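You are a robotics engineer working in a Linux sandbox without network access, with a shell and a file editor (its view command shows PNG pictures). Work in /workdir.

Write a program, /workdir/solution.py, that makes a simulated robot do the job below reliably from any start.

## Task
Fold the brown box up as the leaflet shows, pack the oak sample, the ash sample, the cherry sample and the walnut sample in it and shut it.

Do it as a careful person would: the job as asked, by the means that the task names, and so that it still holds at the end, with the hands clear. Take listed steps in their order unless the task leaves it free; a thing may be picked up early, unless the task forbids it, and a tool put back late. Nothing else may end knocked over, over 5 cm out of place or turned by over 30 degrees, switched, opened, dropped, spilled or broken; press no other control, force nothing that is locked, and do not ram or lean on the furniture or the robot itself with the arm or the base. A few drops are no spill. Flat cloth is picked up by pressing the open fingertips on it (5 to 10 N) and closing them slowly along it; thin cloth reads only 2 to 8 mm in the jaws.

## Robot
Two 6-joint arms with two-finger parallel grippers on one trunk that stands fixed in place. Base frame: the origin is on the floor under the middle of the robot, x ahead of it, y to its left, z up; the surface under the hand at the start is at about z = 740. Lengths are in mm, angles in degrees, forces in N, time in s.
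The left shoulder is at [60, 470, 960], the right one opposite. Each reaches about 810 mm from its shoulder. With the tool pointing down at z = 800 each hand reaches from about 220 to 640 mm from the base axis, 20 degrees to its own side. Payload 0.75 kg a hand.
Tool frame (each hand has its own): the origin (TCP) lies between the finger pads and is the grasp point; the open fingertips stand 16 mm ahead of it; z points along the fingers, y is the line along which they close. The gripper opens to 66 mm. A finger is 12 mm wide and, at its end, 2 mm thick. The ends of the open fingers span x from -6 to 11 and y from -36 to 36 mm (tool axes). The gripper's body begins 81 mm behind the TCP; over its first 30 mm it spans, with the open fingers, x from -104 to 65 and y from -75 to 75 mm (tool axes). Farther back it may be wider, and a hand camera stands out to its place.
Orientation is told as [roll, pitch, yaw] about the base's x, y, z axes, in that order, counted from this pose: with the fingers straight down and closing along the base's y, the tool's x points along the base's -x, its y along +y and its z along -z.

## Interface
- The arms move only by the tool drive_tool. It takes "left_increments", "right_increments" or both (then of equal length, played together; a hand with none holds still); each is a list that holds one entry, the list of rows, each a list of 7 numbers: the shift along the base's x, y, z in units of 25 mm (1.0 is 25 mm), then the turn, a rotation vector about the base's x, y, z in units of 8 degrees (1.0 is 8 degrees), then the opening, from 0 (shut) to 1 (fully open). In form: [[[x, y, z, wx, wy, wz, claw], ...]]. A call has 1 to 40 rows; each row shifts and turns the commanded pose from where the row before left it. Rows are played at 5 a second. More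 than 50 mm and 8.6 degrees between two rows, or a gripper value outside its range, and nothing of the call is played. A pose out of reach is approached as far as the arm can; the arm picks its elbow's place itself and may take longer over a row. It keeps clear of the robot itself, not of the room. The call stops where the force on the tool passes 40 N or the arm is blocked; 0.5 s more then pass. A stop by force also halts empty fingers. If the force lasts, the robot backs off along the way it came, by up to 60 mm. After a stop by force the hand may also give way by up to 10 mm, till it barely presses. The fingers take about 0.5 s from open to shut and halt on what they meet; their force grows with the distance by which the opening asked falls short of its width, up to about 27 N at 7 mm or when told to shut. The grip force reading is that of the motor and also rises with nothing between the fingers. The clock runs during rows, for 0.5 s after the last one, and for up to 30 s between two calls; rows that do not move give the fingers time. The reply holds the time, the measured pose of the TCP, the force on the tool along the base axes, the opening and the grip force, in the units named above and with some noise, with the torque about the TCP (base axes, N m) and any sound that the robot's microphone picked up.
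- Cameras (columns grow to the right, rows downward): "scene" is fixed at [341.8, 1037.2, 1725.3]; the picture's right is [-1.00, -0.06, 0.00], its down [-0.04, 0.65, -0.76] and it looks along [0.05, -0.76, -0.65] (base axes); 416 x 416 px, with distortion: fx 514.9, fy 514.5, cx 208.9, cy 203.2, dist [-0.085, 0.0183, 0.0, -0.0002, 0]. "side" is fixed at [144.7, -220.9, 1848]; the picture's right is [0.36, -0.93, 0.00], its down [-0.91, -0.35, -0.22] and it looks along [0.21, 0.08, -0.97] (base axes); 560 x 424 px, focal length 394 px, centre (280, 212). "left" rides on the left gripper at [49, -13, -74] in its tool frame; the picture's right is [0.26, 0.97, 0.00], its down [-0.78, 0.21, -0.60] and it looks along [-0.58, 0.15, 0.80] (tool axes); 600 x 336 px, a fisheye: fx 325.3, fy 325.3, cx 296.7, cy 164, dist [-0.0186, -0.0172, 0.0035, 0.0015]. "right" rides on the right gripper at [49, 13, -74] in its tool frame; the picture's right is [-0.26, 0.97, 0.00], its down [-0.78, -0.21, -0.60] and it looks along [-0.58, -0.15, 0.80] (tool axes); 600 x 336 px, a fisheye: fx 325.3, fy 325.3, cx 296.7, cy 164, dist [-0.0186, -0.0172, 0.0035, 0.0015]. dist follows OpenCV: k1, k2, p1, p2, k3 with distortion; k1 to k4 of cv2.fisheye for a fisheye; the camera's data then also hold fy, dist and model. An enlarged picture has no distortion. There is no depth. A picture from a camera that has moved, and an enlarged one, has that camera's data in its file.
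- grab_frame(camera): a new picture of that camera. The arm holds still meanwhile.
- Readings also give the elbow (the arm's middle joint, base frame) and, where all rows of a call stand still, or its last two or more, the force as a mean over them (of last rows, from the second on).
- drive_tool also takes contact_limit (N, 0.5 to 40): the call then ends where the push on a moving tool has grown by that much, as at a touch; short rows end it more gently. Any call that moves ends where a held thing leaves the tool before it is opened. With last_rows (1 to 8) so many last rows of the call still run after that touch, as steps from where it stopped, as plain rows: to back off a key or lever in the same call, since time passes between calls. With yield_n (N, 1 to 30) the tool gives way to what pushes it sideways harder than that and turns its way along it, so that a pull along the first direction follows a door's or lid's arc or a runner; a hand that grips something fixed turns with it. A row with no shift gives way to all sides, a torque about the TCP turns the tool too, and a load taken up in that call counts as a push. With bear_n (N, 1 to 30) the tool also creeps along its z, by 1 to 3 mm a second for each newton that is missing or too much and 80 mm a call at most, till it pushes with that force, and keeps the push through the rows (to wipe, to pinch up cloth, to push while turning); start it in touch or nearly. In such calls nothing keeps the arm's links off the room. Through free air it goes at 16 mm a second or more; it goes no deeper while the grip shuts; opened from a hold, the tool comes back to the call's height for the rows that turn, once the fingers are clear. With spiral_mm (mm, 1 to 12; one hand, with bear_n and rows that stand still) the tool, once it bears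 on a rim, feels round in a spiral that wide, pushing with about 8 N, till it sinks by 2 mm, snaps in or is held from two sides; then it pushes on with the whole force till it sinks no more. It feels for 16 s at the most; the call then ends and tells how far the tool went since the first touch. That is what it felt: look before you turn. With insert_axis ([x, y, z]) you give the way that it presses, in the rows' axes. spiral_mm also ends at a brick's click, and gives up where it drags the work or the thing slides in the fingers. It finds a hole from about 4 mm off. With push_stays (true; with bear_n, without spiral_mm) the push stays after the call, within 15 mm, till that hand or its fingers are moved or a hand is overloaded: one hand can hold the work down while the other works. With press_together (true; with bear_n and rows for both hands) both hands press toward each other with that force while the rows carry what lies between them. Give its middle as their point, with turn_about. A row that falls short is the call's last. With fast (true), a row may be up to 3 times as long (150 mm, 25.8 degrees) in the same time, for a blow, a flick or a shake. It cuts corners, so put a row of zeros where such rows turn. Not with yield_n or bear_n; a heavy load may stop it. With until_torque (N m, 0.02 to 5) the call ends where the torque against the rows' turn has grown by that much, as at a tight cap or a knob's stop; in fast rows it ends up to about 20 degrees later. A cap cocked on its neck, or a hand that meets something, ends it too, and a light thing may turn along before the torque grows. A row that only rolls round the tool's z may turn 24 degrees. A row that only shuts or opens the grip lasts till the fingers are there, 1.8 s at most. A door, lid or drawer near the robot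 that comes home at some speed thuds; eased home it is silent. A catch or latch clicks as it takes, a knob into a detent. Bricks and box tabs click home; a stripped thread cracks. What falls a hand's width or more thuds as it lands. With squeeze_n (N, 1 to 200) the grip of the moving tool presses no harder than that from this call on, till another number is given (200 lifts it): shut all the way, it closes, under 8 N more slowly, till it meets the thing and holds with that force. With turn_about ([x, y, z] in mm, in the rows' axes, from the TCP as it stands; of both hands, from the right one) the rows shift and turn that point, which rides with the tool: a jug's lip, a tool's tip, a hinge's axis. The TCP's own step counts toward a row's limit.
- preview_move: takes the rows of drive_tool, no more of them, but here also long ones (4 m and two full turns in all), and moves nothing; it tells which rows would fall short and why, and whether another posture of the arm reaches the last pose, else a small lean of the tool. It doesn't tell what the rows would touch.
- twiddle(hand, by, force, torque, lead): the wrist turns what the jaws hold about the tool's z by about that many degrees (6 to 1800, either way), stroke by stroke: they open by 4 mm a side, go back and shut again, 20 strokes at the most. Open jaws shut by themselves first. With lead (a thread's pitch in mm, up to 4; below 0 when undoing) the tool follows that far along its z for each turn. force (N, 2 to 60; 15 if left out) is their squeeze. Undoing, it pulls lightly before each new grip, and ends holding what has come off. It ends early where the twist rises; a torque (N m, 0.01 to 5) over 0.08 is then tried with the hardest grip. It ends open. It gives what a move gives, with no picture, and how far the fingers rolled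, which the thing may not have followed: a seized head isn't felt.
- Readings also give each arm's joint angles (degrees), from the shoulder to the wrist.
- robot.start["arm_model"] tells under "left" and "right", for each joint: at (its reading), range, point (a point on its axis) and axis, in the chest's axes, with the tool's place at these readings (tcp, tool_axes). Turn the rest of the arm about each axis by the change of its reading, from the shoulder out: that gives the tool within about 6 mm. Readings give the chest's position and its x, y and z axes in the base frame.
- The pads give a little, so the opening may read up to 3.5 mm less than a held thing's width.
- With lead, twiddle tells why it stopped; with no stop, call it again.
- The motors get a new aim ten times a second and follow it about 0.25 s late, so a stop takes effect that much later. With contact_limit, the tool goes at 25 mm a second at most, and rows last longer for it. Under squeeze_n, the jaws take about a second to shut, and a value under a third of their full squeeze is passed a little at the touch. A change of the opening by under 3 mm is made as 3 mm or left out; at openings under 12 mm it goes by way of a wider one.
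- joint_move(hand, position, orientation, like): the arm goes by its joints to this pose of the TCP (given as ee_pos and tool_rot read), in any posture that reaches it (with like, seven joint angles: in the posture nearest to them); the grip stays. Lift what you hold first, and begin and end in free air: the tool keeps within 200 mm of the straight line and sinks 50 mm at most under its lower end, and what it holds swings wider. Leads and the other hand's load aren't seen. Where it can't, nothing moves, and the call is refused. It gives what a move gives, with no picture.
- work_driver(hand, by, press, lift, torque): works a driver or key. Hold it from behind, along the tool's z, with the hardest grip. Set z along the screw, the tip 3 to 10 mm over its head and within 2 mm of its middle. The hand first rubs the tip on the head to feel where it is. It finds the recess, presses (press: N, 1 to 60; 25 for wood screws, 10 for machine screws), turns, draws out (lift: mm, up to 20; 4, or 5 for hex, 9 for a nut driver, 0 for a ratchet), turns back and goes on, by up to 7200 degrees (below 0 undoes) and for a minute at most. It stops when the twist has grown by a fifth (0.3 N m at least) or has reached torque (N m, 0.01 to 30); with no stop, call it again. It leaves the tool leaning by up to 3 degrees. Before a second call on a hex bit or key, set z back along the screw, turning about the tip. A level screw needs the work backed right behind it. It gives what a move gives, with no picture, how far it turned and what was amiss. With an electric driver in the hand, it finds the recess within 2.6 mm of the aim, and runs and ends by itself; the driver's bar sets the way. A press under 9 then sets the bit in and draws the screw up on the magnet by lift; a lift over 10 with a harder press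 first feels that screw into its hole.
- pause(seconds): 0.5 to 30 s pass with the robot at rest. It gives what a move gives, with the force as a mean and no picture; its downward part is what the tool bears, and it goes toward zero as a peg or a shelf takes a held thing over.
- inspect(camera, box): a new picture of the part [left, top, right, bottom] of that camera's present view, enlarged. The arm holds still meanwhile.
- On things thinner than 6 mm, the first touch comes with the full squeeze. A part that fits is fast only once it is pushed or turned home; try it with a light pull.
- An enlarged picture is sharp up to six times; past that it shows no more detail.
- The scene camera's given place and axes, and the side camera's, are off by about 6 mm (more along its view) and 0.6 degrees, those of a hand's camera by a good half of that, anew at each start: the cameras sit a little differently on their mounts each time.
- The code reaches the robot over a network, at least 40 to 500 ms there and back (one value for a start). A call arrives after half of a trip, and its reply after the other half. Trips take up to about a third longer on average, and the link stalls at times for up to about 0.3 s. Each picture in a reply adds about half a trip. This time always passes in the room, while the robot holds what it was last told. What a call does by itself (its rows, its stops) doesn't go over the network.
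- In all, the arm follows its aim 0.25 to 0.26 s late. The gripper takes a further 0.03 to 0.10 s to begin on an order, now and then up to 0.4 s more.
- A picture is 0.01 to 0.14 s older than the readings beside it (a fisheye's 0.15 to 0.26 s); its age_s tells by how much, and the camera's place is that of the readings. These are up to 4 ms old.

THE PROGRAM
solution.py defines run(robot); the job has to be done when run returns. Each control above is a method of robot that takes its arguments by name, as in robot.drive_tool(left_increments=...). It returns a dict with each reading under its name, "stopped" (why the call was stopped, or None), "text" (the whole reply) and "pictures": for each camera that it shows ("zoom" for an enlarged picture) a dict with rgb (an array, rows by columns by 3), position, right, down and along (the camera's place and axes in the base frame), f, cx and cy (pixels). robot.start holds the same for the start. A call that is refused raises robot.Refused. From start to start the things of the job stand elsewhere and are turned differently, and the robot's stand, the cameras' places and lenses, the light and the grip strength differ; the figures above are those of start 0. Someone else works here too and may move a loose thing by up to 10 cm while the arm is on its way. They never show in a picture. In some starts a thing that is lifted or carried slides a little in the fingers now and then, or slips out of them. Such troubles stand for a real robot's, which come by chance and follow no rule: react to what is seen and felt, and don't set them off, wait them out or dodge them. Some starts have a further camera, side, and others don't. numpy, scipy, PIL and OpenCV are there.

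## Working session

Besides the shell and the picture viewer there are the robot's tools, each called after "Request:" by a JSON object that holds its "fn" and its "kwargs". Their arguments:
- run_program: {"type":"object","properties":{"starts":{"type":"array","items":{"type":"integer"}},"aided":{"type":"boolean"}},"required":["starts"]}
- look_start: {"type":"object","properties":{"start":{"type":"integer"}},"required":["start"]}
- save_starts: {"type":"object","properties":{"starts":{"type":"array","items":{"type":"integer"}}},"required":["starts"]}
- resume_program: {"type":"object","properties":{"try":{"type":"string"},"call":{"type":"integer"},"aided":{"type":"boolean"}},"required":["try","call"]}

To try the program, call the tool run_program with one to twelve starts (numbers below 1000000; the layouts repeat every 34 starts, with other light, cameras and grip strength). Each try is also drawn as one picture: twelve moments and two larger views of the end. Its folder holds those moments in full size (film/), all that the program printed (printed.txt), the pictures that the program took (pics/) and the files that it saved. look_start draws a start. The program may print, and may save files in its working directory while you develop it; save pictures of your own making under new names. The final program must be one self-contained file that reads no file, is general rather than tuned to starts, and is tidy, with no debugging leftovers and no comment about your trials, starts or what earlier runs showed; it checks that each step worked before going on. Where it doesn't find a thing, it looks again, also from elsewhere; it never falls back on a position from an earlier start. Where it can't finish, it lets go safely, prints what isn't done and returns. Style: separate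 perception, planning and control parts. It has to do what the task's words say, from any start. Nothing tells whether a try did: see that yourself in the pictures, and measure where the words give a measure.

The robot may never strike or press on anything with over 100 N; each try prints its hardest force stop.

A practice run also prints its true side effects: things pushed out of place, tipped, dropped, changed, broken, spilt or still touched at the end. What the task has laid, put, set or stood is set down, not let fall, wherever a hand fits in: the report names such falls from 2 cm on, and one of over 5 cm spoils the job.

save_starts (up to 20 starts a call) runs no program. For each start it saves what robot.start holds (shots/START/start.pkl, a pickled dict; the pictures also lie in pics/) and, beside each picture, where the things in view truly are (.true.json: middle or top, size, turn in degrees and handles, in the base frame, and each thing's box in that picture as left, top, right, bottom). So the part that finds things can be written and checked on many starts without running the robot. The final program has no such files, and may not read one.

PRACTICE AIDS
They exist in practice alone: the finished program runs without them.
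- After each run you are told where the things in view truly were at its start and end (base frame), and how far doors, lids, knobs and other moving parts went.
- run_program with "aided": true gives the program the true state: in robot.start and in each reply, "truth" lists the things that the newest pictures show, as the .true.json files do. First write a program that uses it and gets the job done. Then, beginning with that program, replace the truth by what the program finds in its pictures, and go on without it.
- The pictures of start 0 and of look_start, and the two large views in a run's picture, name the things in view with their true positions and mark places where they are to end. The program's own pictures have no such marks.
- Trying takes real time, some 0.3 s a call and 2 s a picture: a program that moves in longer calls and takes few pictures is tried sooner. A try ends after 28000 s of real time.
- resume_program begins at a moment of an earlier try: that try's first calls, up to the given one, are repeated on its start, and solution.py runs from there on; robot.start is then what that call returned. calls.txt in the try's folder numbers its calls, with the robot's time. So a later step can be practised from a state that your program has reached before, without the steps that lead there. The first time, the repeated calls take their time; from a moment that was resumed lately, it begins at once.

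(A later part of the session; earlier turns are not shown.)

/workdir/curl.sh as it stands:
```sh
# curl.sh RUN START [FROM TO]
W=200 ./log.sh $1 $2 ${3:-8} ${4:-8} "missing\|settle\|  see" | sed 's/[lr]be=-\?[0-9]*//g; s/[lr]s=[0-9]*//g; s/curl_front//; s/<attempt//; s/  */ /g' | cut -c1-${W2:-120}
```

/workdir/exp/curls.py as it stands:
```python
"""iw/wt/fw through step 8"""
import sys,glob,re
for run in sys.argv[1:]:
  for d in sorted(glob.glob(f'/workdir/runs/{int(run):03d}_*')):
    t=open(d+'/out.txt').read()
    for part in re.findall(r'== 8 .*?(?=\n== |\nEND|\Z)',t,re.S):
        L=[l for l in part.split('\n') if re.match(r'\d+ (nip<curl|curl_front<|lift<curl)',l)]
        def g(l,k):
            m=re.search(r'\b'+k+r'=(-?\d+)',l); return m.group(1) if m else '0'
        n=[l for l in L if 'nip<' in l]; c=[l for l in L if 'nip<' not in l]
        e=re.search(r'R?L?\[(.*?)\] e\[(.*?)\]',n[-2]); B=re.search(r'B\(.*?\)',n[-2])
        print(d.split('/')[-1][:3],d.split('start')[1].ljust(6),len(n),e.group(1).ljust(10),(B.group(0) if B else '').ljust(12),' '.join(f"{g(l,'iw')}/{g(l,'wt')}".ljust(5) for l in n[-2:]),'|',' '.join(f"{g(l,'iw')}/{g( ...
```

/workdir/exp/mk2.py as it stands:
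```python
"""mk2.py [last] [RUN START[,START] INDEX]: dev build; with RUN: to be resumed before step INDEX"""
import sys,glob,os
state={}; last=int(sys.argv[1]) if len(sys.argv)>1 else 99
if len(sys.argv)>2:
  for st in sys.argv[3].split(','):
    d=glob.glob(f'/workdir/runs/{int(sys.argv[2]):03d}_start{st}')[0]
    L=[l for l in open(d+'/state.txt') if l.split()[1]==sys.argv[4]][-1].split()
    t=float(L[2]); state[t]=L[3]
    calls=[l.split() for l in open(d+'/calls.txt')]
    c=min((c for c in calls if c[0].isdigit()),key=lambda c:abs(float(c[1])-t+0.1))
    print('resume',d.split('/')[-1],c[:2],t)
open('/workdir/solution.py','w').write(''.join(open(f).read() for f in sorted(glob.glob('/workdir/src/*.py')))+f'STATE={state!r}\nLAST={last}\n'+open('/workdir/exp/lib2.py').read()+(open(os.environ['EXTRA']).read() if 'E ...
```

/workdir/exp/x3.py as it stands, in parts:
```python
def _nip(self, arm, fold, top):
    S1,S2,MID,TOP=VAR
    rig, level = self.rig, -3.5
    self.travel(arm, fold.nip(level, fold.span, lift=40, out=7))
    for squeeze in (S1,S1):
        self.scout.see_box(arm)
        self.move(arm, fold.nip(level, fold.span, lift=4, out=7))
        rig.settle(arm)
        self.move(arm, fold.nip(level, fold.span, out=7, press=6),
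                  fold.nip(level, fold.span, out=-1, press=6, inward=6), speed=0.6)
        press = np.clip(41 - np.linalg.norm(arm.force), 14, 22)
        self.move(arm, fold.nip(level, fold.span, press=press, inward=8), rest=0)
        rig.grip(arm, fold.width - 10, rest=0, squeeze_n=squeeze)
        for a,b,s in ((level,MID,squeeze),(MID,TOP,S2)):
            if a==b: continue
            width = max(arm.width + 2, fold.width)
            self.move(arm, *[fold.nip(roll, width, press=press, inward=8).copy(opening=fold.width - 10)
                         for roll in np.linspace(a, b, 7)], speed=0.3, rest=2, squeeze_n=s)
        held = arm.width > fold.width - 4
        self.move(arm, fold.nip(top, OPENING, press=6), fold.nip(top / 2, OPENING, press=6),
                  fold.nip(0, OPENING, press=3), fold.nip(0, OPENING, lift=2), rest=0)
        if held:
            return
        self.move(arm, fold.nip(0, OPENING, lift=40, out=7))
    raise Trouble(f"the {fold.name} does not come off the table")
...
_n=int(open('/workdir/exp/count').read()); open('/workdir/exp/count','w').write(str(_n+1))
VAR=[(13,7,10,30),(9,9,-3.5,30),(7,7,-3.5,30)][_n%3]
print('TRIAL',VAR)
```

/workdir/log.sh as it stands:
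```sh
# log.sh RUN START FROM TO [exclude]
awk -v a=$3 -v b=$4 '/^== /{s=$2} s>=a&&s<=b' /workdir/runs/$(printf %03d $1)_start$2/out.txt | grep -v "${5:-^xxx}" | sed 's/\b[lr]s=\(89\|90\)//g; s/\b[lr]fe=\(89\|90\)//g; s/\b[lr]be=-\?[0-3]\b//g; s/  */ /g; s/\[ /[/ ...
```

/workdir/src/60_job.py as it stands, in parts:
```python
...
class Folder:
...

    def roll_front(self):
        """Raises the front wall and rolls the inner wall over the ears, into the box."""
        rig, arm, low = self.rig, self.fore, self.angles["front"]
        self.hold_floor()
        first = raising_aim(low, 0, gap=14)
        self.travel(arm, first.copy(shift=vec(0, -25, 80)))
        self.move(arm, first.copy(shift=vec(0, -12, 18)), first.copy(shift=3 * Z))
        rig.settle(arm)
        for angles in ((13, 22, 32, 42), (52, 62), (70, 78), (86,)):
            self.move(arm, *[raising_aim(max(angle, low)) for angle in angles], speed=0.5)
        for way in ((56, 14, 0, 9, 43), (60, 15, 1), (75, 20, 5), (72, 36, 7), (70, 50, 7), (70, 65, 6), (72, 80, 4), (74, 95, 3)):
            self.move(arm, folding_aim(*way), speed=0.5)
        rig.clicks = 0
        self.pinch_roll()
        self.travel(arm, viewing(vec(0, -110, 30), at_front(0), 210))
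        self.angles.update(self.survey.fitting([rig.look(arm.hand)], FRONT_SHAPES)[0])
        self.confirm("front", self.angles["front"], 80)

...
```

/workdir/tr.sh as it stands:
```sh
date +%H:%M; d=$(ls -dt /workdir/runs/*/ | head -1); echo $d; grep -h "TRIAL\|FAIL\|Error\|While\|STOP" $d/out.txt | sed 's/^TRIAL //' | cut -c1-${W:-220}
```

Request:
{"fn": "resume_program", "kwargs": {"try": "065_start583100", "call": 132, "aided": true}}

```text
start 583100: the program ran to its end; ended at 332 s after 23 calls; force stops 0; side effects: sample box is still touched; picture: runs/068_start583100/film.png
truly, at the start (base frame, mm): brown box middle [342.0, -49.0, 741.0], turned 9.0 degrees; oak sample middle [439.0, 334.0, 750.0], turned 92.0 degrees; brown box inside top [342.0, -47.0, 743.0], turned 9.0 degrees; ash sample middle [270.0, -350.0, 750.0], turned 50.0 degrees; cherry sample middle [660.0, 391.0, 750.0], turned 11.0 degrees; walnut sample middle [548.0, -415.0, 750.0], turned -151.0 degrees; brown box back wall middle [325.0, 66.0, 741.0], turned to -0.0 degrees (shut 90.0, open 0.0); brown box lid middle [308.0, 177.0, 741.0], turned to 0.0 degrees (shut 90.0, open 0.0); brown box right back ear middle [435.0, 83.0, 741.0], turned to 0.0 degrees (shut 90.0, open 0.0); brown box right lid wing middle [407.0, 195.0, 741.0], turned to 0.0 degrees (shut 90.0, open 0.0); brown box left back ear middle [214.0, 49.0, 741.0], turned to 0.0 degrees (shut 90.0, open 0.0); brown box left lid wing middle [207.0, 164.0, 741.0], turned to 0.0 degrees (shut 90.0, open 0.0); brown box front wall middle [360.0, -164.0, 741.0], turned to -0.0 degrees (shut 90.0, open 0.0); brown box wall top middle [364.0, -192.0, 741.0], turned to -0.0 degrees (shut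 90.0, open 0.0); brown box left front ear middle [250.0, -182.0, 741.0], turned to -0.0 degrees (shut 90.0, open 0.0); brown box inner wall middle [369.0, -220.0, 741.0], turned to 0.0 degrees (shut 90.0, open 0.0)
truly, at the end (base frame, mm): brown box middle [400.0, -66.0, 741.0], turned 3.0 degrees; oak sample middle [445.0, 373.0, 750.0], turned 166.0 degrees; brown box inside top [400.0, -65.0, 743.0], turned 3.0 degrees; ash sample middle [276.0, -385.0, 750.0], turned 49.0 degrees; cherry sample middle [660.0, 391.0, 750.0], turned 11.0 degrees; walnut sample middle [548.0, -415.0, 750.0], turned -151.0 degrees; brown box back wall middle [394.0, 50.0, 742.0], turned to 0.4 degrees (shut 90.0, open 0.0); brown box right back ear middle [487.0, 54.0, 766.0], turned to -12.2 degrees (shut 90.0, open 0.0); brown box left back ear middle [300.0, 44.0, 766.0], turned to -12.8 degrees (shut 90.0, open 0.0); brown box inner wall middle [409.0, -211.0, 787.0], turned to 16.5 degrees (shut 90.0, open 0.0); brown box right side middle [488.0, -61.0, 767.0], turned to 86.5 degrees (shut 90.0, open 0.0); brown box left side middle [312.0, -71.0, 767.0], turned to 86.7 degrees (shut 90.0, open 0.0); brown box wall top middle [408.0, -207.0, 760.0], turned to 48.4 degrees (shut 90.0, open 0.0); brown box front wall middle [407.0, -182.0, 749.0], turned to 17.7 degrees (shut 90.0, open 0.0); brown box lid middle [387.0, 161.0, 742.0], turned to -0.5 degrees (shut 90.0, open 0.0); brown box left front ear middle [347.0, -162.0, 768.0], turned to 82.9 degrees (shut 90.0, open 0.0)
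truly, parts that move: brown box back wall turns from 90 (shut) to 0 (open) degrees: -0 at the start, -0 to 0.4 on the way, 0.4 at the end; brown box lid turns from 90 (shut) to 0 (open) degrees: 0 at the start, -0.5 to 0 on the way, -0.5 at the end; brown box right back ear turns from 90 (shut) to 0 (open) degrees: 0 at the start, -12.2 to 0 on the way, -12.2 at the end; brown box right lid wing turns from 90 (shut) to 0 (open) degrees: 0 at the start, 0 to 0 on the way, 0 at the end; brown box left back ear turns from 90 (shut) to 0 (open) degrees: 0 at the start, -12.9 to 0 on the way, -12.8 at the end; brown box left lid wing turns from 90 (shut) to 0 (open) degrees: 0 at the start, 0 to 0 on the way, 0 at the end; brown box front wall turns from 90 (shut) to 0 (open) degrees: -0 at the start, -0.2 to 41.7 on the way, 17.7 at the end; brown box wall top turns from 90 (shut) to 0 (open) degrees: -0 at the start, -0 to 94.1 on the way, 48.4 at the end
```

```bash
cd /workdir && ./tr.sh; python3 exp/curls.py 68; ./curl.sh 67 583100 | head -10; ./curl.sh 68 583100 | head -9
```

```text
18:02
/workdir/runs/068_start583100/
(9, 9, -3.5, 30)
068 583100 6 -5 -135 -0 B(7,-1,0)    26/14 7/0   | 18/8  10/1  30/19 34/46 34/68 34/83 31/94 17/48
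== 8 curling the inner wall real 1 oak[445, 373, 750]166/0 ash[276, -385, 750]49/0 che[660, 391, 750]11/0 wal[548, -415,
281 nip< R[-1 -141 42] e[-1 3 -1] F[0 -0 1] w59 lfe=83 rfe=87 B(6,-1,-0) 
283 nip< R[-1 -143 7] e[-1 0 -0] F[2 -0 1] w59 lfe=83 rfe=87 B(6,-1,0) 
284 nip< R[-4 -139 1] e[-4 -3 -2] F[-4 -12 12] w60 lfe=83 rfe=87 B(6,-1,0) 
286 nip< R[-4 -138 1] e[-4 -2 -2] F[2 -11 27] w60 lfe=83 rfe=87 B(6,-1,0) 
291 grip<nip R[-4 -138 0] e[-4 -1 -3] F[1 -10 26] w59 lfe=83 rfe=87 B(6,-1,0) 
295 nip< R[-4 -136 0] e[-4 0 -3] F[-4 -14 28] w58 iw=8 wt=8 lfe=83 rfe=87 B(6,-1,0) 
300 nip< R[-5 -136 -0] e[-5 0 -3] F[-1 -11 27] w56 iw=24 wt=17 lfe=83 rfe=87 B(6,-1,0) 
302 nip< R[0 -137 5] e[0 -0 -0] F[3 3 -3] w66 iw=6 wt=3 lfe=83 rfe=87 B(6,-1,0) 
307 R[-0 -202 0] e[-0 -11 0] F[-9 -14 15] w66 iw=6 wt=3 lfe=83 rfe=87 B(6,-1,0) 
== 8 curling the inner wall real 1 oak[445, 373, 750]166/0 ash[276, -385, 750]49/0 che[660, 391, 750]11/0 wal[548, -415,
281 nip< R[-2 -142 41] e[-2 2 -2] F[-1 -1 1] w59 lfe=83 rfe=87 B(6,-1,-0) 
283 nip< R[1 -143 8] e[1 0 1] F[2 -1 1] w59 lfe=83 rfe=87 B(7,-1,0) 
284 nip< R[-3 -138 1] e[-3 -2 -2] F[-5 -12 10] w60 lfe=83 rfe=87 B(7,-1,0) 
286 nip< R[-4 -137 1] e[-4 -1 -2] F[2 -10 25] w60 lfe=83 rfe=87 B(7,-1,0) 
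291 grip<nip R[-4 -137 0] e[-4 -1 -3] F[2 -11 27] w60 lfe=83 rfe=87 B(7,-1,0) 
299 nip< R[-5 -135 -0] e[-5 2 -3] F[-2 -11 24] w57 iw=26 wt=14 lfe=83 rfe=87 B(7,-1,0) 
302 nip< R[0 -137 5] e[0 -1 0] F[3 3 -2] w66 iw=7 lfe=83 rfe=87 B(7,-1,0) 
306 R[1 -201 -0] e[1 -10 -0] F[-10 -15 17] w66 iw=7 lfe=83 rfe=87 B(7,-1,0) 
```

```bash
cd /workdir && python3 - <<'E'
s=open('exp/x3.py').read()
s=s.replace("S1,S2,MID,TOP=VAR","S1,S2,MID,TOP,SP,INW=VAR").replace("for a,b,s in ((level,MID,squeeze),(MID,TOP,S2)):","for a,b,s,sp,inw in ((level,MID,squeeze,0.3,8),(MID,TOP,S2,SP,INW)):").replace("width, press=press, inward=8)","width, press=press, inward=inw)").replace("speed=0.3, rest=2, squeeze_n=s","speed=sp, rest=2, squeeze_n=s")
s=s.replace("[(13,7,10,30),(9,9,-3.5,30),(7,7,-3.5,30)][_n%3]","[(13,6,8,28,0.9,4),(13,4,8,28,0.9,3)][_n%2]")
open('exp/x3.py','w').write(s)
E
echo 0 > exp/count; EXTRA=exp/x3.py python3 exp/mk2.py 8 65 583100,504597,520952,599255 8 >/dev/null
```

```text
(no output)
```

Request:
{"fn": "resume_program", "kwargs": {"try": "065_start583100", "call": 132, "aided": true}}

```text
start 583100: the program ran to its end; ended at 333 s after 26 calls; force stops 0; side effects: sample box is still touched; picture: runs/069_start583100/film.png
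truly, at the start (base frame, mm): brown box middle [342.0, -49.0, 741.0], turned 9.0 degrees; oak sample middle [439.0, 334.0, 750.0], turned 92.0 degrees; brown box inside top [342.0, -47.0, 743.0], turned 9.0 degrees; ash sample middle [270.0, -350.0, 750.0], turned 50.0 degrees; cherry sample middle [660.0, 391.0, 750.0], turned 11.0 degrees; walnut sample middle [548.0, -415.0, 750.0], turned -151.0 degrees; brown box back wall middle [325.0, 66.0, 741.0], turned to -0.0 degrees (shut 90.0, open 0.0); brown box lid middle [308.0, 177.0, 741.0], turned to 0.0 degrees (shut 90.0, open 0.0); brown box right back ear middle [435.0, 83.0, 741.0], turned to 0.0 degrees (shut 90.0, open 0.0); brown box right lid wing middle [407.0, 195.0, 741.0], turned to 0.0 degrees (shut 90.0, open 0.0); brown box left back ear middle [214.0, 49.0, 741.0], turned to 0.0 degrees (shut 90.0, open 0.0); brown box left lid wing middle [207.0, 164.0, 741.0], turned to 0.0 degrees (shut 90.0, open 0.0); brown box front wall middle [360.0, -164.0, 741.0], turned to -0.0 degrees (shut 90.0, open 0.0); brown box wall top middle [364.0, -192.0, 741.0], turned to -0.0 degrees (shut 90.0, open 0.0); brown box left front ear middle [250.0, -182.0, 741.0], turned to -0.0 degrees (shut 90.0, open 0.0); brown box inner wall middle [369.0, -220.0, 741.0], turned to 0.0 degrees (shut 90.0, open 0.0)
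truly, at the end (base frame, mm): brown box middle [400.0, -67.0, 741.0], turned 3.0 degrees; oak sample middle [445.0, 373.0, 750.0], turned 166.0 degrees; brown box inside top [400.0, -65.0, 743.0], turned 3.0 degrees; ash sample middle [276.0, -385.0, 750.0], turned 49.0 degrees; cherry sample middle [660.0, 391.0, 750.0], turned 11.0 degrees; walnut sample middle [548.0, -415.0, 750.0], turned -151.0 degrees; brown box back wall middle [394.0, 50.0, 742.0], turned to 0.4 degrees (shut 90.0, open 0.0); brown box right back ear middle [487.0, 54.0, 766.0], turned to -12.2 degrees (shut 90.0, open 0.0); brown box left back ear middle [300.0, 43.0, 766.0], turned to -12.8 degrees (shut 90.0, open 0.0); brown box inner wall middle [409.0, -213.0, 787.0], turned to 1.5 degrees (shut 90.0, open 0.0); brown box right side middle [488.0, -61.0, 767.0], turned to 86.5 degrees (shut 90.0, open 0.0); brown box left side middle [313.0, -72.0, 767.0], turned to 87.1 degrees (shut 90.0, open 0.0); brown box wall top middle [408.0, -206.0, 760.0], turned to 58.5 degrees (shut 90.0, open 0.0); brown box lid middle [387.0, 161.0, 742.0], turned to -0.4 degrees (shut 90.0, open 0.0); brown box front wall middle [407.0, -182.0, 749.0], turned to 17.2 degrees (shut 90.0, open 0.0); brown box left front ear middle [347.0, -162.0, 768.0], turned to 82.8 degrees (shut 90.0, open 0.0)
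truly, parts that move: brown box back wall turns from 90 (shut) to 0 (open) degrees: -0 at the start, -0 to 0.4 on the way, 0.4 at the end; brown box lid turns from 90 (shut) to 0 (open) degrees: 0 at the start, -0.5 to 0 on the way, -0.4 at the end; brown box right back ear turns from 90 (shut) to 0 (open) degrees: 0 at the start, -12.2 to 0 on the way, -12.2 at the end; brown box right lid wing turns from 90 (shut) to 0 (open) degrees: 0 at the start, 0 to 0 on the way, 0 at the end; brown box left back ear turns from 90 (shut) to 0 (open) degrees: 0 at the start, -12.9 to 0 on the way, -12.8 at the end; brown box left lid wing turns from 90 (shut) to 0 (open) degrees: 0 at the start, 0 to 0 on the way, 0 at the end; brown box front wall turns from 90 (shut) to 0 (open) degrees: -0 at the start, -0.2 to 38.7 on the way, 17.2 at the end; brown box wall top turns from 90 (shut) to 0 (open) degrees: -0 at the start, -0 to 111.6 on the way, 58.5 at the end
```

Request:
{"fn": "resume_program", "kwargs": {"try": "065_start583100", "call": 132, "aided": true}}

```text
start 583100: the program ran to its end; ended at 332 s after 25 calls; force stops 0; side effects: sample box is still touched; picture: runs/070_start583100/film.png
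truly, at the start (base frame, mm): brown box middle [342.0, -49.0, 741.0], turned 9.0 degrees; oak sample middle [439.0, 334.0, 750.0], turned 92.0 degrees; brown box inside top [342.0, -47.0, 743.0], turned 9.0 degrees; ash sample middle [270.0, -350.0, 750.0], turned 50.0 degrees; cherry sample middle [660.0, 391.0, 750.0], turned 11.0 degrees; walnut sample middle [548.0, -415.0, 750.0], turned -151.0 degrees; brown box back wall middle [325.0, 66.0, 741.0], turned to -0.0 degrees (shut 90.0, open 0.0); brown box lid middle [308.0, 177.0, 741.0], turned to 0.0 degrees (shut 90.0, open 0.0); brown box right back ear middle [435.0, 83.0, 741.0], turned to 0.0 degrees (shut 90.0, open 0.0); brown box right lid wing middle [407.0, 195.0, 741.0], turned to 0.0 degrees (shut 90.0, open 0.0); brown box left back ear middle [214.0, 49.0, 741.0], turned to 0.0 degrees (shut 90.0, open 0.0); brown box left lid wing middle [207.0, 164.0, 741.0], turned to 0.0 degrees (shut 90.0, open 0.0); brown box front wall middle [360.0, -164.0, 741.0], turned to -0.0 degrees (shut 90.0, open 0.0); brown box wall top middle [364.0, -192.0, 741.0], turned to -0.0 degrees (shut 90.0, open 0.0); brown box left front ear middle [250.0, -182.0, 741.0], turned to -0.0 degrees (shut 90.0, open 0.0); brown box inner wall middle [369.0, -220.0, 741.0], turned to 0.0 degrees (shut 90.0, open 0.0)
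truly, at the end (base frame, mm): brown box middle [400.0, -67.0, 741.0], turned 3.0 degrees; oak sample middle [445.0, 373.0, 750.0], turned 166.0 degrees; brown box inside top [400.0, -65.0, 743.0], turned 3.0 degrees; ash sample middle [276.0, -385.0, 750.0], turned 49.0 degrees; cherry sample middle [660.0, 391.0, 750.0], turned 11.0 degrees; walnut sample middle [548.0, -415.0, 750.0], turned -151.0 degrees; brown box back wall middle [394.0, 50.0, 742.0], turned to 0.4 degrees (shut 90.0, open 0.0); brown box right back ear middle [487.0, 54.0, 766.0], turned to -12.2 degrees (shut 90.0, open 0.0); brown box left back ear middle [300.0, 43.0, 766.0], turned to -12.8 degrees (shut 90.0, open 0.0); brown box inner wall middle [409.0, -212.0, 788.0], turned to 1.5 degrees (shut 90.0, open 0.0); brown box right side middle [488.0, -61.0, 767.0], turned to 86.5 degrees (shut 90.0, open 0.0); brown box left side middle [313.0, -72.0, 767.0], turned to 86.9 degrees (shut 90.0, open 0.0); brown box wall top middle [408.0, -206.0, 760.0], turned to 59.6 degrees (shut 90.0, open 0.0); brown box front wall middle [407.0, -182.0, 749.0], turned to 17.9 degrees (shut 90.0, open 0.0); brown box lid middle [387.0, 161.0, 742.0], turned to -0.5 degrees (shut 90.0, open 0.0); brown box left front ear middle [347.0, -162.0, 768.0], turned to 82.9 degrees (shut 90.0, open 0.0)
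truly, parts that move: brown box back wall turns from 90 (shut) to 0 (open) degrees: -0 at the start, -0 to 0.4 on the way, 0.4 at the end; brown box lid turns from 90 (shut) to 0 (open) degrees: 0 at the start, -0.5 to 0 on the way, -0.5 at the end; brown box right back ear turns from 90 (shut) to 0 (open) degrees: 0 at the start, -12.2 to 0 on the way, -12.2 at the end; brown box right lid wing turns from 90 (shut) to 0 (open) degrees: 0 at the start, 0 to 0 on the way, 0 at the end; brown box left back ear turns from 90 (shut) to 0 (open) degrees: 0 at the start, -12.9 to 0 on the way, -12.8 at the end; brown box left lid wing turns from 90 (shut) to 0 (open) degrees: 0 at the start, 0 to 0 on the way, 0 at the end; brown box front wall turns from 90 (shut) to 0 (open) degrees: -0 at the start, -0.2 to 40.2 on the way, 17.9 at the end; brown box wall top turns from 90 (shut) to 0 (open) degrees: -0 at the start, -0 to 113.2 on the way, 59.6 at the end
```

```bash
cd /workdir && grep -h TRIAL runs/069*/out.txt runs/070*/out.txt; python3 exp/curls.py 69 70; ./curl.sh 69 583100 | sed -n 6,9p; ./curl.sh 70 583100 | sed -n 6,9p
```

```text
TRIAL (13, 6, 8, 28, 0.9, 4)
TRIAL (13, 4, 8, 28, 0.9, 3)
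069 583100 7 -6 -136 0  B(6,-1,0)    15/22 -1/5  | 8/17  1/8   15/37 13/68 11/89 11/102 10/112 2/58 
070 583100 7 -6 -136 -0 B(6,-1,0)    14/22 -1/5  | 8/17  1/8   15/37 12/68 11/90 10/104 10/113 2/60 
291 grip<nip R[-5 -138 0] e[-5 -1 -3] F[1 -13 26] w60 lfe=83 rfe=87 B(6,-1,0) 
294 nip< R[-6 -136 0] e[-6 0 -3] F[-4 -14 27] w59 iw=7 wt=7 lfe=83 rfe=87 B(6,-1,0) 
297 nip< R[-6 -136 0] e[-6 0 -3] F[-2 -7 25] w57 iw=15 wt=22 lfe=83 rfe=87 B(6,-1,0) 
300 nip< R[0 -136 6] e[0 1 1] F[4 3 -2] w66 iw=-1 wt=5 lfe=83 rfe=87 B(6,0,0) 
291 grip<nip R[-5 -138 0] e[-5 -1 -3] F[1 -13 26] w60 lfe=83 rfe=87 B(6,-1,0) 
294 nip< R[-5 -136 0] e[-5 1 -3] F[-5 -15 28] w59 iw=7 wt=7 lfe=83 rfe=87 B(6,-1,0) 
297 nip< R[-6 -136 -0] e[-6 1 -3] F[-4 -7 25] w58 iw=14 wt=22 lfe=83 rfe=87 B(6,-1,0) 
300 nip< R[0 -135 6] e[0 2 1] F[4 3 -3] w66 iw=-1 wt=5 lfe=83 rfe=87 B(6,-1,0) 
```

```bash
cd /workdir && sed -i 's/\[(13,6,8,28,0.9,4),(13,4,8,28,0.9,3)\]/[(13,6,8,28,0.9,4),(13,8,8,30,0.9,5)]/' exp/x3.py; echo 0 > exp/count; EXTRA=exp/x3.py python3 exp/mk2.py 10 65 583100,504597,520952,599255 8 >/dev/null
```

```text
(no output)
```

Request:
{"fn": "resume_program", "kwargs": {"try": "065_start583100", "call": 132, "aided": true}}

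```text
start 583100: the program ran to its end; ended at 388 s after 55 calls; force stops 0; side effects: sample box is still touched; picture: runs/071_start583100/film.png
truly, at the start (base frame, mm): brown box middle [342.0, -49.0, 741.0], turned 9.0 degrees; oak sample middle [439.0, 334.0, 750.0], turned 92.0 degrees; brown box inside top [342.0, -47.0, 743.0], turned 9.0 degrees; ash sample middle [270.0, -350.0, 750.0], turned 50.0 degrees; cherry sample middle [660.0, 391.0, 750.0], turned 11.0 degrees; walnut sample middle [548.0, -415.0, 750.0], turned -151.0 degrees; brown box back wall middle [325.0, 66.0, 741.0], turned to -0.0 degrees (shut 90.0, open 0.0); brown box lid middle [308.0, 177.0, 741.0], turned to 0.0 degrees (shut 90.0, open 0.0); brown box right back ear middle [435.0, 83.0, 741.0], turned to 0.0 degrees (shut 90.0, open 0.0); brown box right lid wing middle [407.0, 195.0, 741.0], turned to 0.0 degrees (shut 90.0, open 0.0); brown box left back ear middle [214.0, 49.0, 741.0], turned to 0.0 degrees (shut 90.0, open 0.0); brown box left lid wing middle [207.0, 164.0, 741.0], turned to 0.0 degrees (shut 90.0, open 0.0); brown box front wall middle [360.0, -164.0, 741.0], turned to -0.0 degrees (shut 90.0, open 0.0); brown box wall top middle [364.0, -192.0, 741.0], turned to -0.0 degrees (shut 90.0, open 0.0); brown box left front ear middle [250.0, -182.0, 741.0], turned to -0.0 degrees (shut 90.0, open 0.0); brown box inner wall middle [369.0, -220.0, 741.0], turned to 0.0 degrees (shut 90.0, open 0.0)
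truly, at the end (base frame, mm): brown box middle [401.0, -66.0, 741.0], turned 4.0 degrees; oak sample middle [445.0, 373.0, 750.0], turned 166.0 degrees; brown box inside top [401.0, -64.0, 743.0], turned 4.0 degrees; ash sample middle [276.0, -385.0, 750.0], turned 49.0 degrees; cherry sample middle [660.0, 391.0, 750.0], turned 11.0 degrees; walnut sample middle [548.0, -415.0, 750.0], turned -151.0 degrees; brown box back wall middle [394.0, 50.0, 742.0], turned to 0.4 degrees (shut 90.0, open 0.0); brown box wall top middle [407.0, -154.0, 792.0], turned to 89.3 degrees (shut 90.0, open 0.0); brown box inner wall middle [407.0, -151.0, 767.0], turned to 89.9 degrees (shut 90.0, open 0.0); brown box front wall middle [407.0, -158.0, 767.0], turned to 89.4 degrees (shut 90.0, open 0.0); brown box left front ear middle [350.0, -158.0, 767.0], turned to 89.6 degrees (shut 90.0, open 0.0); brown box right back ear middle [487.0, 55.0, 766.0], turned to -12.2 degrees (shut 90.0, open 0.0); brown box left back ear middle [301.0, 43.0, 766.0], turned to -12.8 degrees (shut 90.0, open 0.0); brown box right front ear middle [464.0, -151.0, 767.0], turned to 89.6 degrees (shut 90.0, open 0.0); brown box right side middle [488.0, -61.0, 767.0], turned to 89.2 degrees (shut 90.0, open 0.0); brown box left side middle [315.0, -72.0, 767.0], turned to 89.6 degrees (shut 90.0, open 0.0)
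truly, parts that move: brown box back wall turns from 90 (shut) to 0 (open) degrees: -0 at the start, -0 to 1 on the way, 0.4 at the end; brown box lid turns from 90 (shut) to 0 (open) degrees: 0 at the start, -0.5 to 0 on the way, -0.4 at the end; brown box right back ear turns from 90 (shut) to 0 (open) degrees: 0 at the start, -12.2 to 0 on the way, -12.2 at the end; brown box right lid wing turns from 90 (shut) to 0 (open) degrees: 0 at the start, 0 to 0 on the way, 0 at the end; brown box left back ear turns from 90 (shut) to 0 (open) degrees: 0 at the start, -12.9 to 0 on the way, -12.8 at the end; brown box left lid wing turns from 90 (shut) to 0 (open) degrees: 0 at the start, 0 to 0 on the way, 0 at the end; brown box front wall turns from 90 (shut) to 0 (open) degrees: -0 at the start, -0.2 to 90.5 on the way, 89.4 at the end; brown box wall top turns from 90 (shut) to 0 (open) degrees: -0 at the start, -0 to 114.1 on the way, 89.3 at the end
```

Request:
{"fn": "resume_program", "kwargs": {"try": "065_start504597", "call": 130, "aided": true}}

```text
start 504597: the program ran to its end; ended at 407 s after 58 calls; force stops 3, the hardest at 44 N; side effects: none; picture: runs/072_start504597/film.png
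truly, at the start (base frame, mm): brown box middle [426.0, -78.0, 741.0], turned -10.0 degrees; oak sample middle [338.0, 358.0, 750.0], turned -99.0 degrees; brown box inside top [426.0, -77.0, 743.0], turned -10.0 degrees; ash sample middle [455.0, -431.0, 750.0], turned 85.0 degrees; cherry sample middle [430.0, 377.0, 750.0], turned -61.0 degrees; walnut sample middle [664.0, -274.0, 750.0], turned 73.0 degrees; brown box left front ear middle [296.0, -175.0, 741.0], turned to -0.0 degrees (shut 90.0, open 0.0); brown box left side middle [316.0, -59.0, 741.0], turned to 0.0 degrees (shut 90.0, open 0.0); brown box front wall middle [406.0, -193.0, 741.0], turned to -0.0 degrees (shut 90.0, open 0.0); brown box wall top middle [401.0, -221.0, 741.0], turned to -0.0 degrees (shut 90.0, open 0.0); brown box inner wall middle [397.0, -249.0, 741.0], turned to 0.0 degrees (shut 90.0, open 0.0); brown box left lid wing middle [365.0, 167.0, 741.0], turned to 0.0 degrees (shut 90.0, open 0.0); brown box left back ear middle [336.0, 55.0, 741.0], turned to 0.0 degrees (shut 90.0, open 0.0); brown box right front ear middle [516.0, -213.0, 741.0], turned to -0.0 degrees (shut 90.0, open 0.0); brown box back wall middle [446.0, 37.0, 741.0], turned to -0.0 degrees (shut 90.0, open 0.0); brown box right side middle [536.0, -97.0, 741.0], turned to 0.0 degrees (shut 90.0, open 0.0)
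truly, at the end (base frame, mm): brown box middle [372.0, -87.0, 741.0], turned -4.0 degrees; oak sample middle [338.0, 358.0, 750.0], turned -99.0 degrees; brown box inside top [373.0, -85.0, 743.0], turned -4.0 degrees; ash sample middle [455.0, -431.0, 750.0], turned 85.0 degrees; cherry sample middle [430.0, 377.0, 750.0], turned -61.0 degrees; walnut sample middle [618.0, -371.0, 750.0], turned 73.0 degrees; brown box back wall middle [381.0, 30.0, 741.0], turned to 0.0 degrees (shut 90.0, open 0.0); brown box right back ear middle [475.0, 22.0, 766.0], turned to -13.1 degrees (shut 90.0, open 0.0); brown box left back ear middle [287.0, 36.0, 766.0], turned to -12.1 degrees (shut 90.0, open 0.0); brown box right side middle [460.0, -93.0, 767.0], turned to 87.0 degrees (shut 90.0, open 0.0); brown box left side middle [285.0, -80.0, 767.0], turned to 86.6 degrees (shut 90.0, open 0.0); brown box lid middle [389.0, 141.0, 741.0], turned to -0.0 degrees (shut 90.0, open 0.0); brown box right lid wing middle [491.0, 137.0, 742.0], turned to 0.3 degrees (shut 90.0, open 0.0); brown box right front ear middle [424.0, -181.0, 768.0], turned to 86.4 degrees (shut 90.0, open 0.0); brown box left front ear middle [307.0, -174.0, 768.0], turned to 82.9 degrees (shut 90.0, open 0.0); brown box left lid wing middle [288.0, 152.0, 742.0], turned to 0.3 degrees (shut 90.0, open 0.0)
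truly, parts that move: brown box left front ear turns from 90 (shut) to 0 (open) degrees: -0 at the start, -27.9 to 143.6 on the way, 82.9 at the end; brown box left side turns from 90 (shut) to 0 (open) degrees: 0 at the start, 0 to 146.8 on the way, 86.6 at the end; brown box front wall turns from 90 (shut) to 0 (open) degrees: -0 at the start, -0.1 to 0.2 on the way, 0 at the end; brown box wall top turns from 90 (shut) to 0 (open) degrees: -0 at the start, -0.4 to -0 on the way, -0.3 at the end; brown box inner wall turns from 90 (shut) to 0 (open) degrees: 0 at the start, 0 to 0.6 on the way, 0.6 at the end; brown box left lid wing turns from 90 (shut) to 0 (open) degrees: 0 at the start, 0 to 0.3 on the way, 0.3 at the end; brown box left back ear turns from 90 (shut) to 0 (open) degrees: 0 at the start, -27.9 to 0.3 on the way, -12.1 at the end; brown box right front ear turns from 90 (shut) to 0 (open) degrees: -0 at the start, -30.6 to 149.5 on the way, 86.4 at the end
```

```bash
cd /workdir && grep -h TRIAL runs/071*/out.txt runs/072*/out.txt; python3 exp/curls.py 71 72; W2=100 ./curl.sh 71 583100 9 10 | sed -n 7,40p | sed 's/roll_front//'; W2=100 ./curl.sh 72 504597 9 10 | sed -n 7,40p| sed 's/roll_front//'
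```

```text
TRIAL (13, 6, 8, 28, 0.9, 4)
TRIAL (13, 8, 8, 30, 0.9, 5)
071 583100 7 -5 -136 0  B(7,-1,0)    15/22 -2/5  | 8/17  1/8   14/38 12/69 11/91 11/104 10/114 2/60 
072 504597 4 1 -141 9   B(-10,1,-2)  0/0   0/0   | 
344  R[-2 -95 43] e[-2 1 1] F[-2 -4 -2] w66 iw=1 wt=59 fw=88 lfe=92 B(7,-1,0) 
345  R[0 -95 40] e[0 -2 0] F[-0 -3 1] w60 iw=1 wt=58 fw=88 lfe=91 B(7,-1,0) 
347  R[-1 -96 40] e[-1 -3 0] F[-1 -2 -2] w51 iw=3 wt=71 fw=87 lfe=92 B(7,-1,0) 
350  R[-2 -97 37] e[-2 -4 -3] F[-2 -4 3] w48 iw=6 wt=92 fw=86 lfe=92 B(7,-1,0) 
352  R[-3 -97 37] e[-3 -4 -2] F[-3 -3 6] w45 iw=14 wt=94 fw=86 lfe=91 B(7,-1,0) 
353  R[-3 -96 31] e[-3 -3 -2] F[-3 -4 5] w42 iw=25 wt=94 fw=88 lfe=91 B(7,-1,0) 
354  R[-2 -95 25] e[-2 -2 -1] F[-0 -0 8] w35 iw=34 wt=98 fw=89 lfe=91 rfe=91 B(7,-1,0) 
356  R[-1 -94 17] e[-1 -1 -1] F[1 -0 3] w28 iw=51 fw=89 wt=98 B(7,-1,0) 
357  R[-1 -92 17] e[-1 1 4] F[3 2 2] w20 iw=63 fw=89 wt=96 B(7,-1,0) 
360 pinch_roll< R[-4 -83 15] e[-4 -2 4] F[-10 -11 8] w23 iw=67 fw=90 wt=92 lfe=91 rfe=91 B
361 pinch_roll< R[-4 -85 16] e[-4 3 5] F[-1 1 3] w18 iw=88 fw=90 wt=78 B(8,0,0) 
364 pinch_roll< R[-2 -88 16] e[-2 0 4] F[3 3 1] w10 iw=111 fw=90 wt=68 B(8,0,1) 
368 pinch_roll< R[-2 -89 13] e[-2 -1 2] F[-6 -6 29] w9 iw=97 fw=90 wt=84 B(8,0,1) heard: c
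370 pinch_roll< R[-1 -86 12] e[-1 -2 1] F[-4 -4 2] w18 iw=95 fw=90 wt=84 B(8,0,1) 
372 grip<pinch_roll R[-1 -84 12] e[-1 -0 1] F[-3 -4 1] w35 iw=95 fw=90 wt=84 B(8,0,1) 
373 lift<pinch_roll R[-0 -83 71] e[-0 1 0] F[-0 1 -3] w35 wt=84 iw=95 fw=90 B(8,0,1) 
376  R[-59 -108 123] e[-3 2 2] F[4 4 -1] w66 wt=84 fw=90 iw=95 B(8,0,1) 
 fitting [{'front': 90, 'top': 90, 'inner': 90}, {'front': 90, 'top': 90, 'inner': 90}] margin 4525 
== 10 locking its tabs real 87 oak[445, 373, 750]166/0 ash[276, -385, 750]49/0 che[660, 391, 750]11/
381 lock_front R[3 -86 63] e[3 0 1] F[1 1 1] w66 wt=84 iw=95 fw=90 B(8,0,1) 
383 lock_front R[-2 -88 51] e[-2 -2 -2] F[-1 0 13] w66 wt=84 iw=95 fw=90 B(8,0,1) 
385 lock_front R[-2 -88 51] e[-2 -2 -2] F[0 1 21] w66 wt=87 iw=92 fw=90 B(8,0,1) 
386 lock_front R[-2 -89 50] e[-2 -2 -3] F[1 1 31] w66 wt=89 iw=90 fw=90 B(8,0,1) 
388 lift<lock_front R[-2 -87 91] e[-2 -1 -2] F[0 1 -2] w66 wt=89 iw=90 fw=89 B(8,0,1) 
END real 97 clock 388 wt=89 iw=90 fw=89 oak[445, 373, 750]166/0 ash[276, -385, 750]49/0 che[660, 391
```

```bash
cd /workdir && W=150 ./log.sh 72 504597 8 8 | sed 's/[lr]be=-\?[0-9]*//g; s/[lr]s=[0-9]*//g; s/[lr]fe=[0-9]*//g; s/curl_front//; s/<attempt//; s/  */ /g' | head -50; echo; W=150 ./log.sh 65 504597 8 8 | head -14
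```

```text
== 8 curling the inner wall real 1 oak[338, 358, 750]-99/0 ash[455, -431, 750]85/0 che[430, 377, 750]-61/0 wal[618, -371, 750]73/0
307 nip< R[-9 -135 40] e[-9 8 -3] F[1 1 2] w59 B(-10,1,-2) 
 missing right 0.130 | 
 seek [404 -41] -0 was [403.6 -61.1 3.5] | 
 see right False [0 0 0 0] [403.6 -61.1 3.5] [0. 0. 0.] B(-10,1,-2)
310 nip< R[2 -144 9] e[2 -0 2] F[1 1 5] w59 B(-10,1,-2) 
312 settle<nip R[3 -144 9] e[3 -0 2] F[0 0 6] w59 B(-10,1,-2) 
313 settle<nip R[3 -144 9] e[3 -0 2] F[1 -1 9] w59 B(-10,1,-2) 
314 settle<nip R[2 -144 9] e[2 -0 2] F[1 -1 13] w58 B(-10,1,-2) 
316 nip< R[1 -141 9] e[1 -6 6] F[-8 -20 30] w56 B(-10,1,-2) 
STOP stopped in row 2 (right hand): the force on the tool passed its limit at 44 N (the readings are from after the stop); the commanded pose is now t
319 nip< R[2 -171 8] e[-0 1 0] F[0 -1 1] w56 B(-10,1,-2) 
While curling the inner wall: stopped in row 2 (right hand): the force on the tool passed its limit at 44 N (the readings are from after the stop); th
321 let_go L[13 76 16] e[15 2 13] F[5 -1 5] w63 B(-13,2,-1) 
323 lift<let_go L[-2 76 79] e[-1 2 -3] F[3 -3 -2] w63 B(-15,2,0) 
324 let_go R[3 -171 8] e[1 1 0] F[-1 -2 1] w66 B(-14,4,0) 
326 lift<let_go R[-1 -173 89] e[-2 -1 -4] F[0 -1 -3] w66 B(-14,4,0) 
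331 recover L[25 481 127] e[-1 1 -3] F[4 -2 -0] w63 R[-27 -357 127] e[-1 1 -3] F[4 1 -0] w66 B(-14,4,0) 
335 find_box<lay_out L[-45 267 166] e[-1 -0 -2] F[-2 3 -0] w63 R[-77 -160 213] e[-2 -0 -1] F[-5 -4 -1] w66 B(-14,4,0) 
 missing left 0.055 | 
 missing right 0.242 | 
 seek [394 -61] 4 was [403.6 -61.1 3.5] | 
 see left False [125. 255. 0.6 5.1] [393.6 -61.1 3.5] [0. 0. 0.] B(-4,3,0)
 see right False [201. 405. 0.9 6. ] [393.6 -61.1 3.5] [0. 0. 0.] B(-4,3,0)
340 find_box<lay_out L[-18 243 179] e[1 2 1] F[-4 5 0] w63 R[-29 -130 230] e[-1 1 3] F[-4 -4 -1] w66 B(-4,3,0) 
 missing left 0.032 | 
 missing right 0.244 | 
 seek [394 -51] -0 was [393.6 -61.1 3.5] | 
 see left True [104. 238. 0.5 4. ] [422.6 -42.5 13.1] [28.9 8.7 13.6] B(-36,-8,-9)
 see right False [0 0 0 0] [422.6 -42.5 13.1] [0. 0. 0.] B(-36,-8,-9)
346 drag<lay_out R[2 -30 15] e[2 0 -0] F[2 1 1] w0 L[1 269 15] e[1 -1 -0] F[-1 0 0] w0 B(-36,-8,-9) 
348 drag<lay_out R[-2 -32 3] e[-2 -2 0] F[-6 -4 14] w0 L[-0 273 3] e[-0 3 0] F[-1 2 18] w0 B(-36,-8,-9) 
350 drag<lay_out R[-32 -52 4] e[4 -5 1] F[9 3 6] w0 L[21 249 3] e[-1 1 0] F[-7 9 16] w0 B(-55,-24,-17) 
352 drag<lay_out R[-38 -49 14] e[-2 -3 -4] F[2 2 -4] w0 L[23 247 18] e[1 -1 0] F[2 -1 -3] w0 B(-56,-25,-18) 
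356 find_box<lay_out L[-44 267 168] e[0 1 0] F[0 1 -3] w66 R[-63 -164 213] e[1 -3 -2] F[3 4 -0] w66 B(-23,-12,-7) 
 missing left 0.018 | 
 missing right 0.274 | 
 seek [387 -66] -6 was [397. -66. 2.] | 
 see left True [142. 291. 0.5 3.8] [414.3 -64.5 7. ] [27.3 1.5 13. ] B(-42,-9,-12)
 see right False [0 0 0 0] [414.3 -64.5 7. ] [0. 0. 0.] B(-42,-9,-12)
356 hold<hold_floor B(-42,-9,-12) 
364 hold<hold_floor L[-0 71 26] e[-0 -1 1] F[-3 3 2] w49 B(-42,-9,-12) 
365 hold<hold_floor L[-0 68 14] e[-0 -4 8] F[-2 5 8] w49 B(-40,-13,-12) 
366 settle<hold L[1 67 14] e[1 -5 8] F[-2 2 13] w49 B(-39,-14,-12) 
368 settle<hold L[1 68 14] e[1 -4 8] F[-3 2 16] w49 B(-39,-14,-12) 
369 settle<hold L[1 67 14] e[1 -5 8] F[-5 3 20] w49 B(-39,-14,-12) 
STOP stopped in row 4 (left hand): the force on the tool passed its limit at 42 N (the readings are from after the stop); the commanded pose is now th
371 hold<hold_floor L[1 63 18] e[0 0 0] F[-1 2 4] w49 B(-39,-14,-12) 
While curling the inner wall: stopped in row 4 (left hand): the force on the tool passed its limit at 42 N (the readings are from after the stop); the
372 let_go L[3 63 20] e[3 -0 2] F[0 -2 1] w63 B(-43,-13,-11) 

== 8 curling the inner wall real 444 
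305 nip<curl_front R[-2 -140 40] e[-2 4 -3] F[0 1 2] w59 
 missing right 0.001 | 
 see right True [41. 76. 0.1 0.5] [396.7 -66.8 1.9] [-1.2 -0.3 -0.1] 
308 nip<curl_front R[0 -145 8] e[0 -1 1] F[1 1 2] w59 
310 nip<curl_front R[-4 -138 1] e[-4 -2 -2] F[-3 -11 9] w60 
311 nip<curl_front R[-3 -138 1] e[-3 -1 -2] F[2 -11 27] w60 
317 grip<nip R[-3 -138 1] e[-3 -1 -2] F[3 -10 28] w60 
324 nip<curl_front R[-3 -136 1] e[-3 1 -2] F[-3 -14 27] w56 
328 nip<curl_front R[0 -137 4] e[0 -1 -1] F[3 3 -3] w66 
333 curl_front<attempt R[0 -198 -0] e[0 -7 -0] F[-7 -12 15] w66 
336 curl_front<attempt R[-2 -158 68] e[-2 0 -1] F[-0 -1 -3] w66 
339 curl_front<attempt R[-0 -210 25] e[-0 -1 -1] F[4 1 -3] w66 
340 lift<curl_front R[-2 -210 68] e[-2 -2 -2] F[-0 -1 -4] w66 
```

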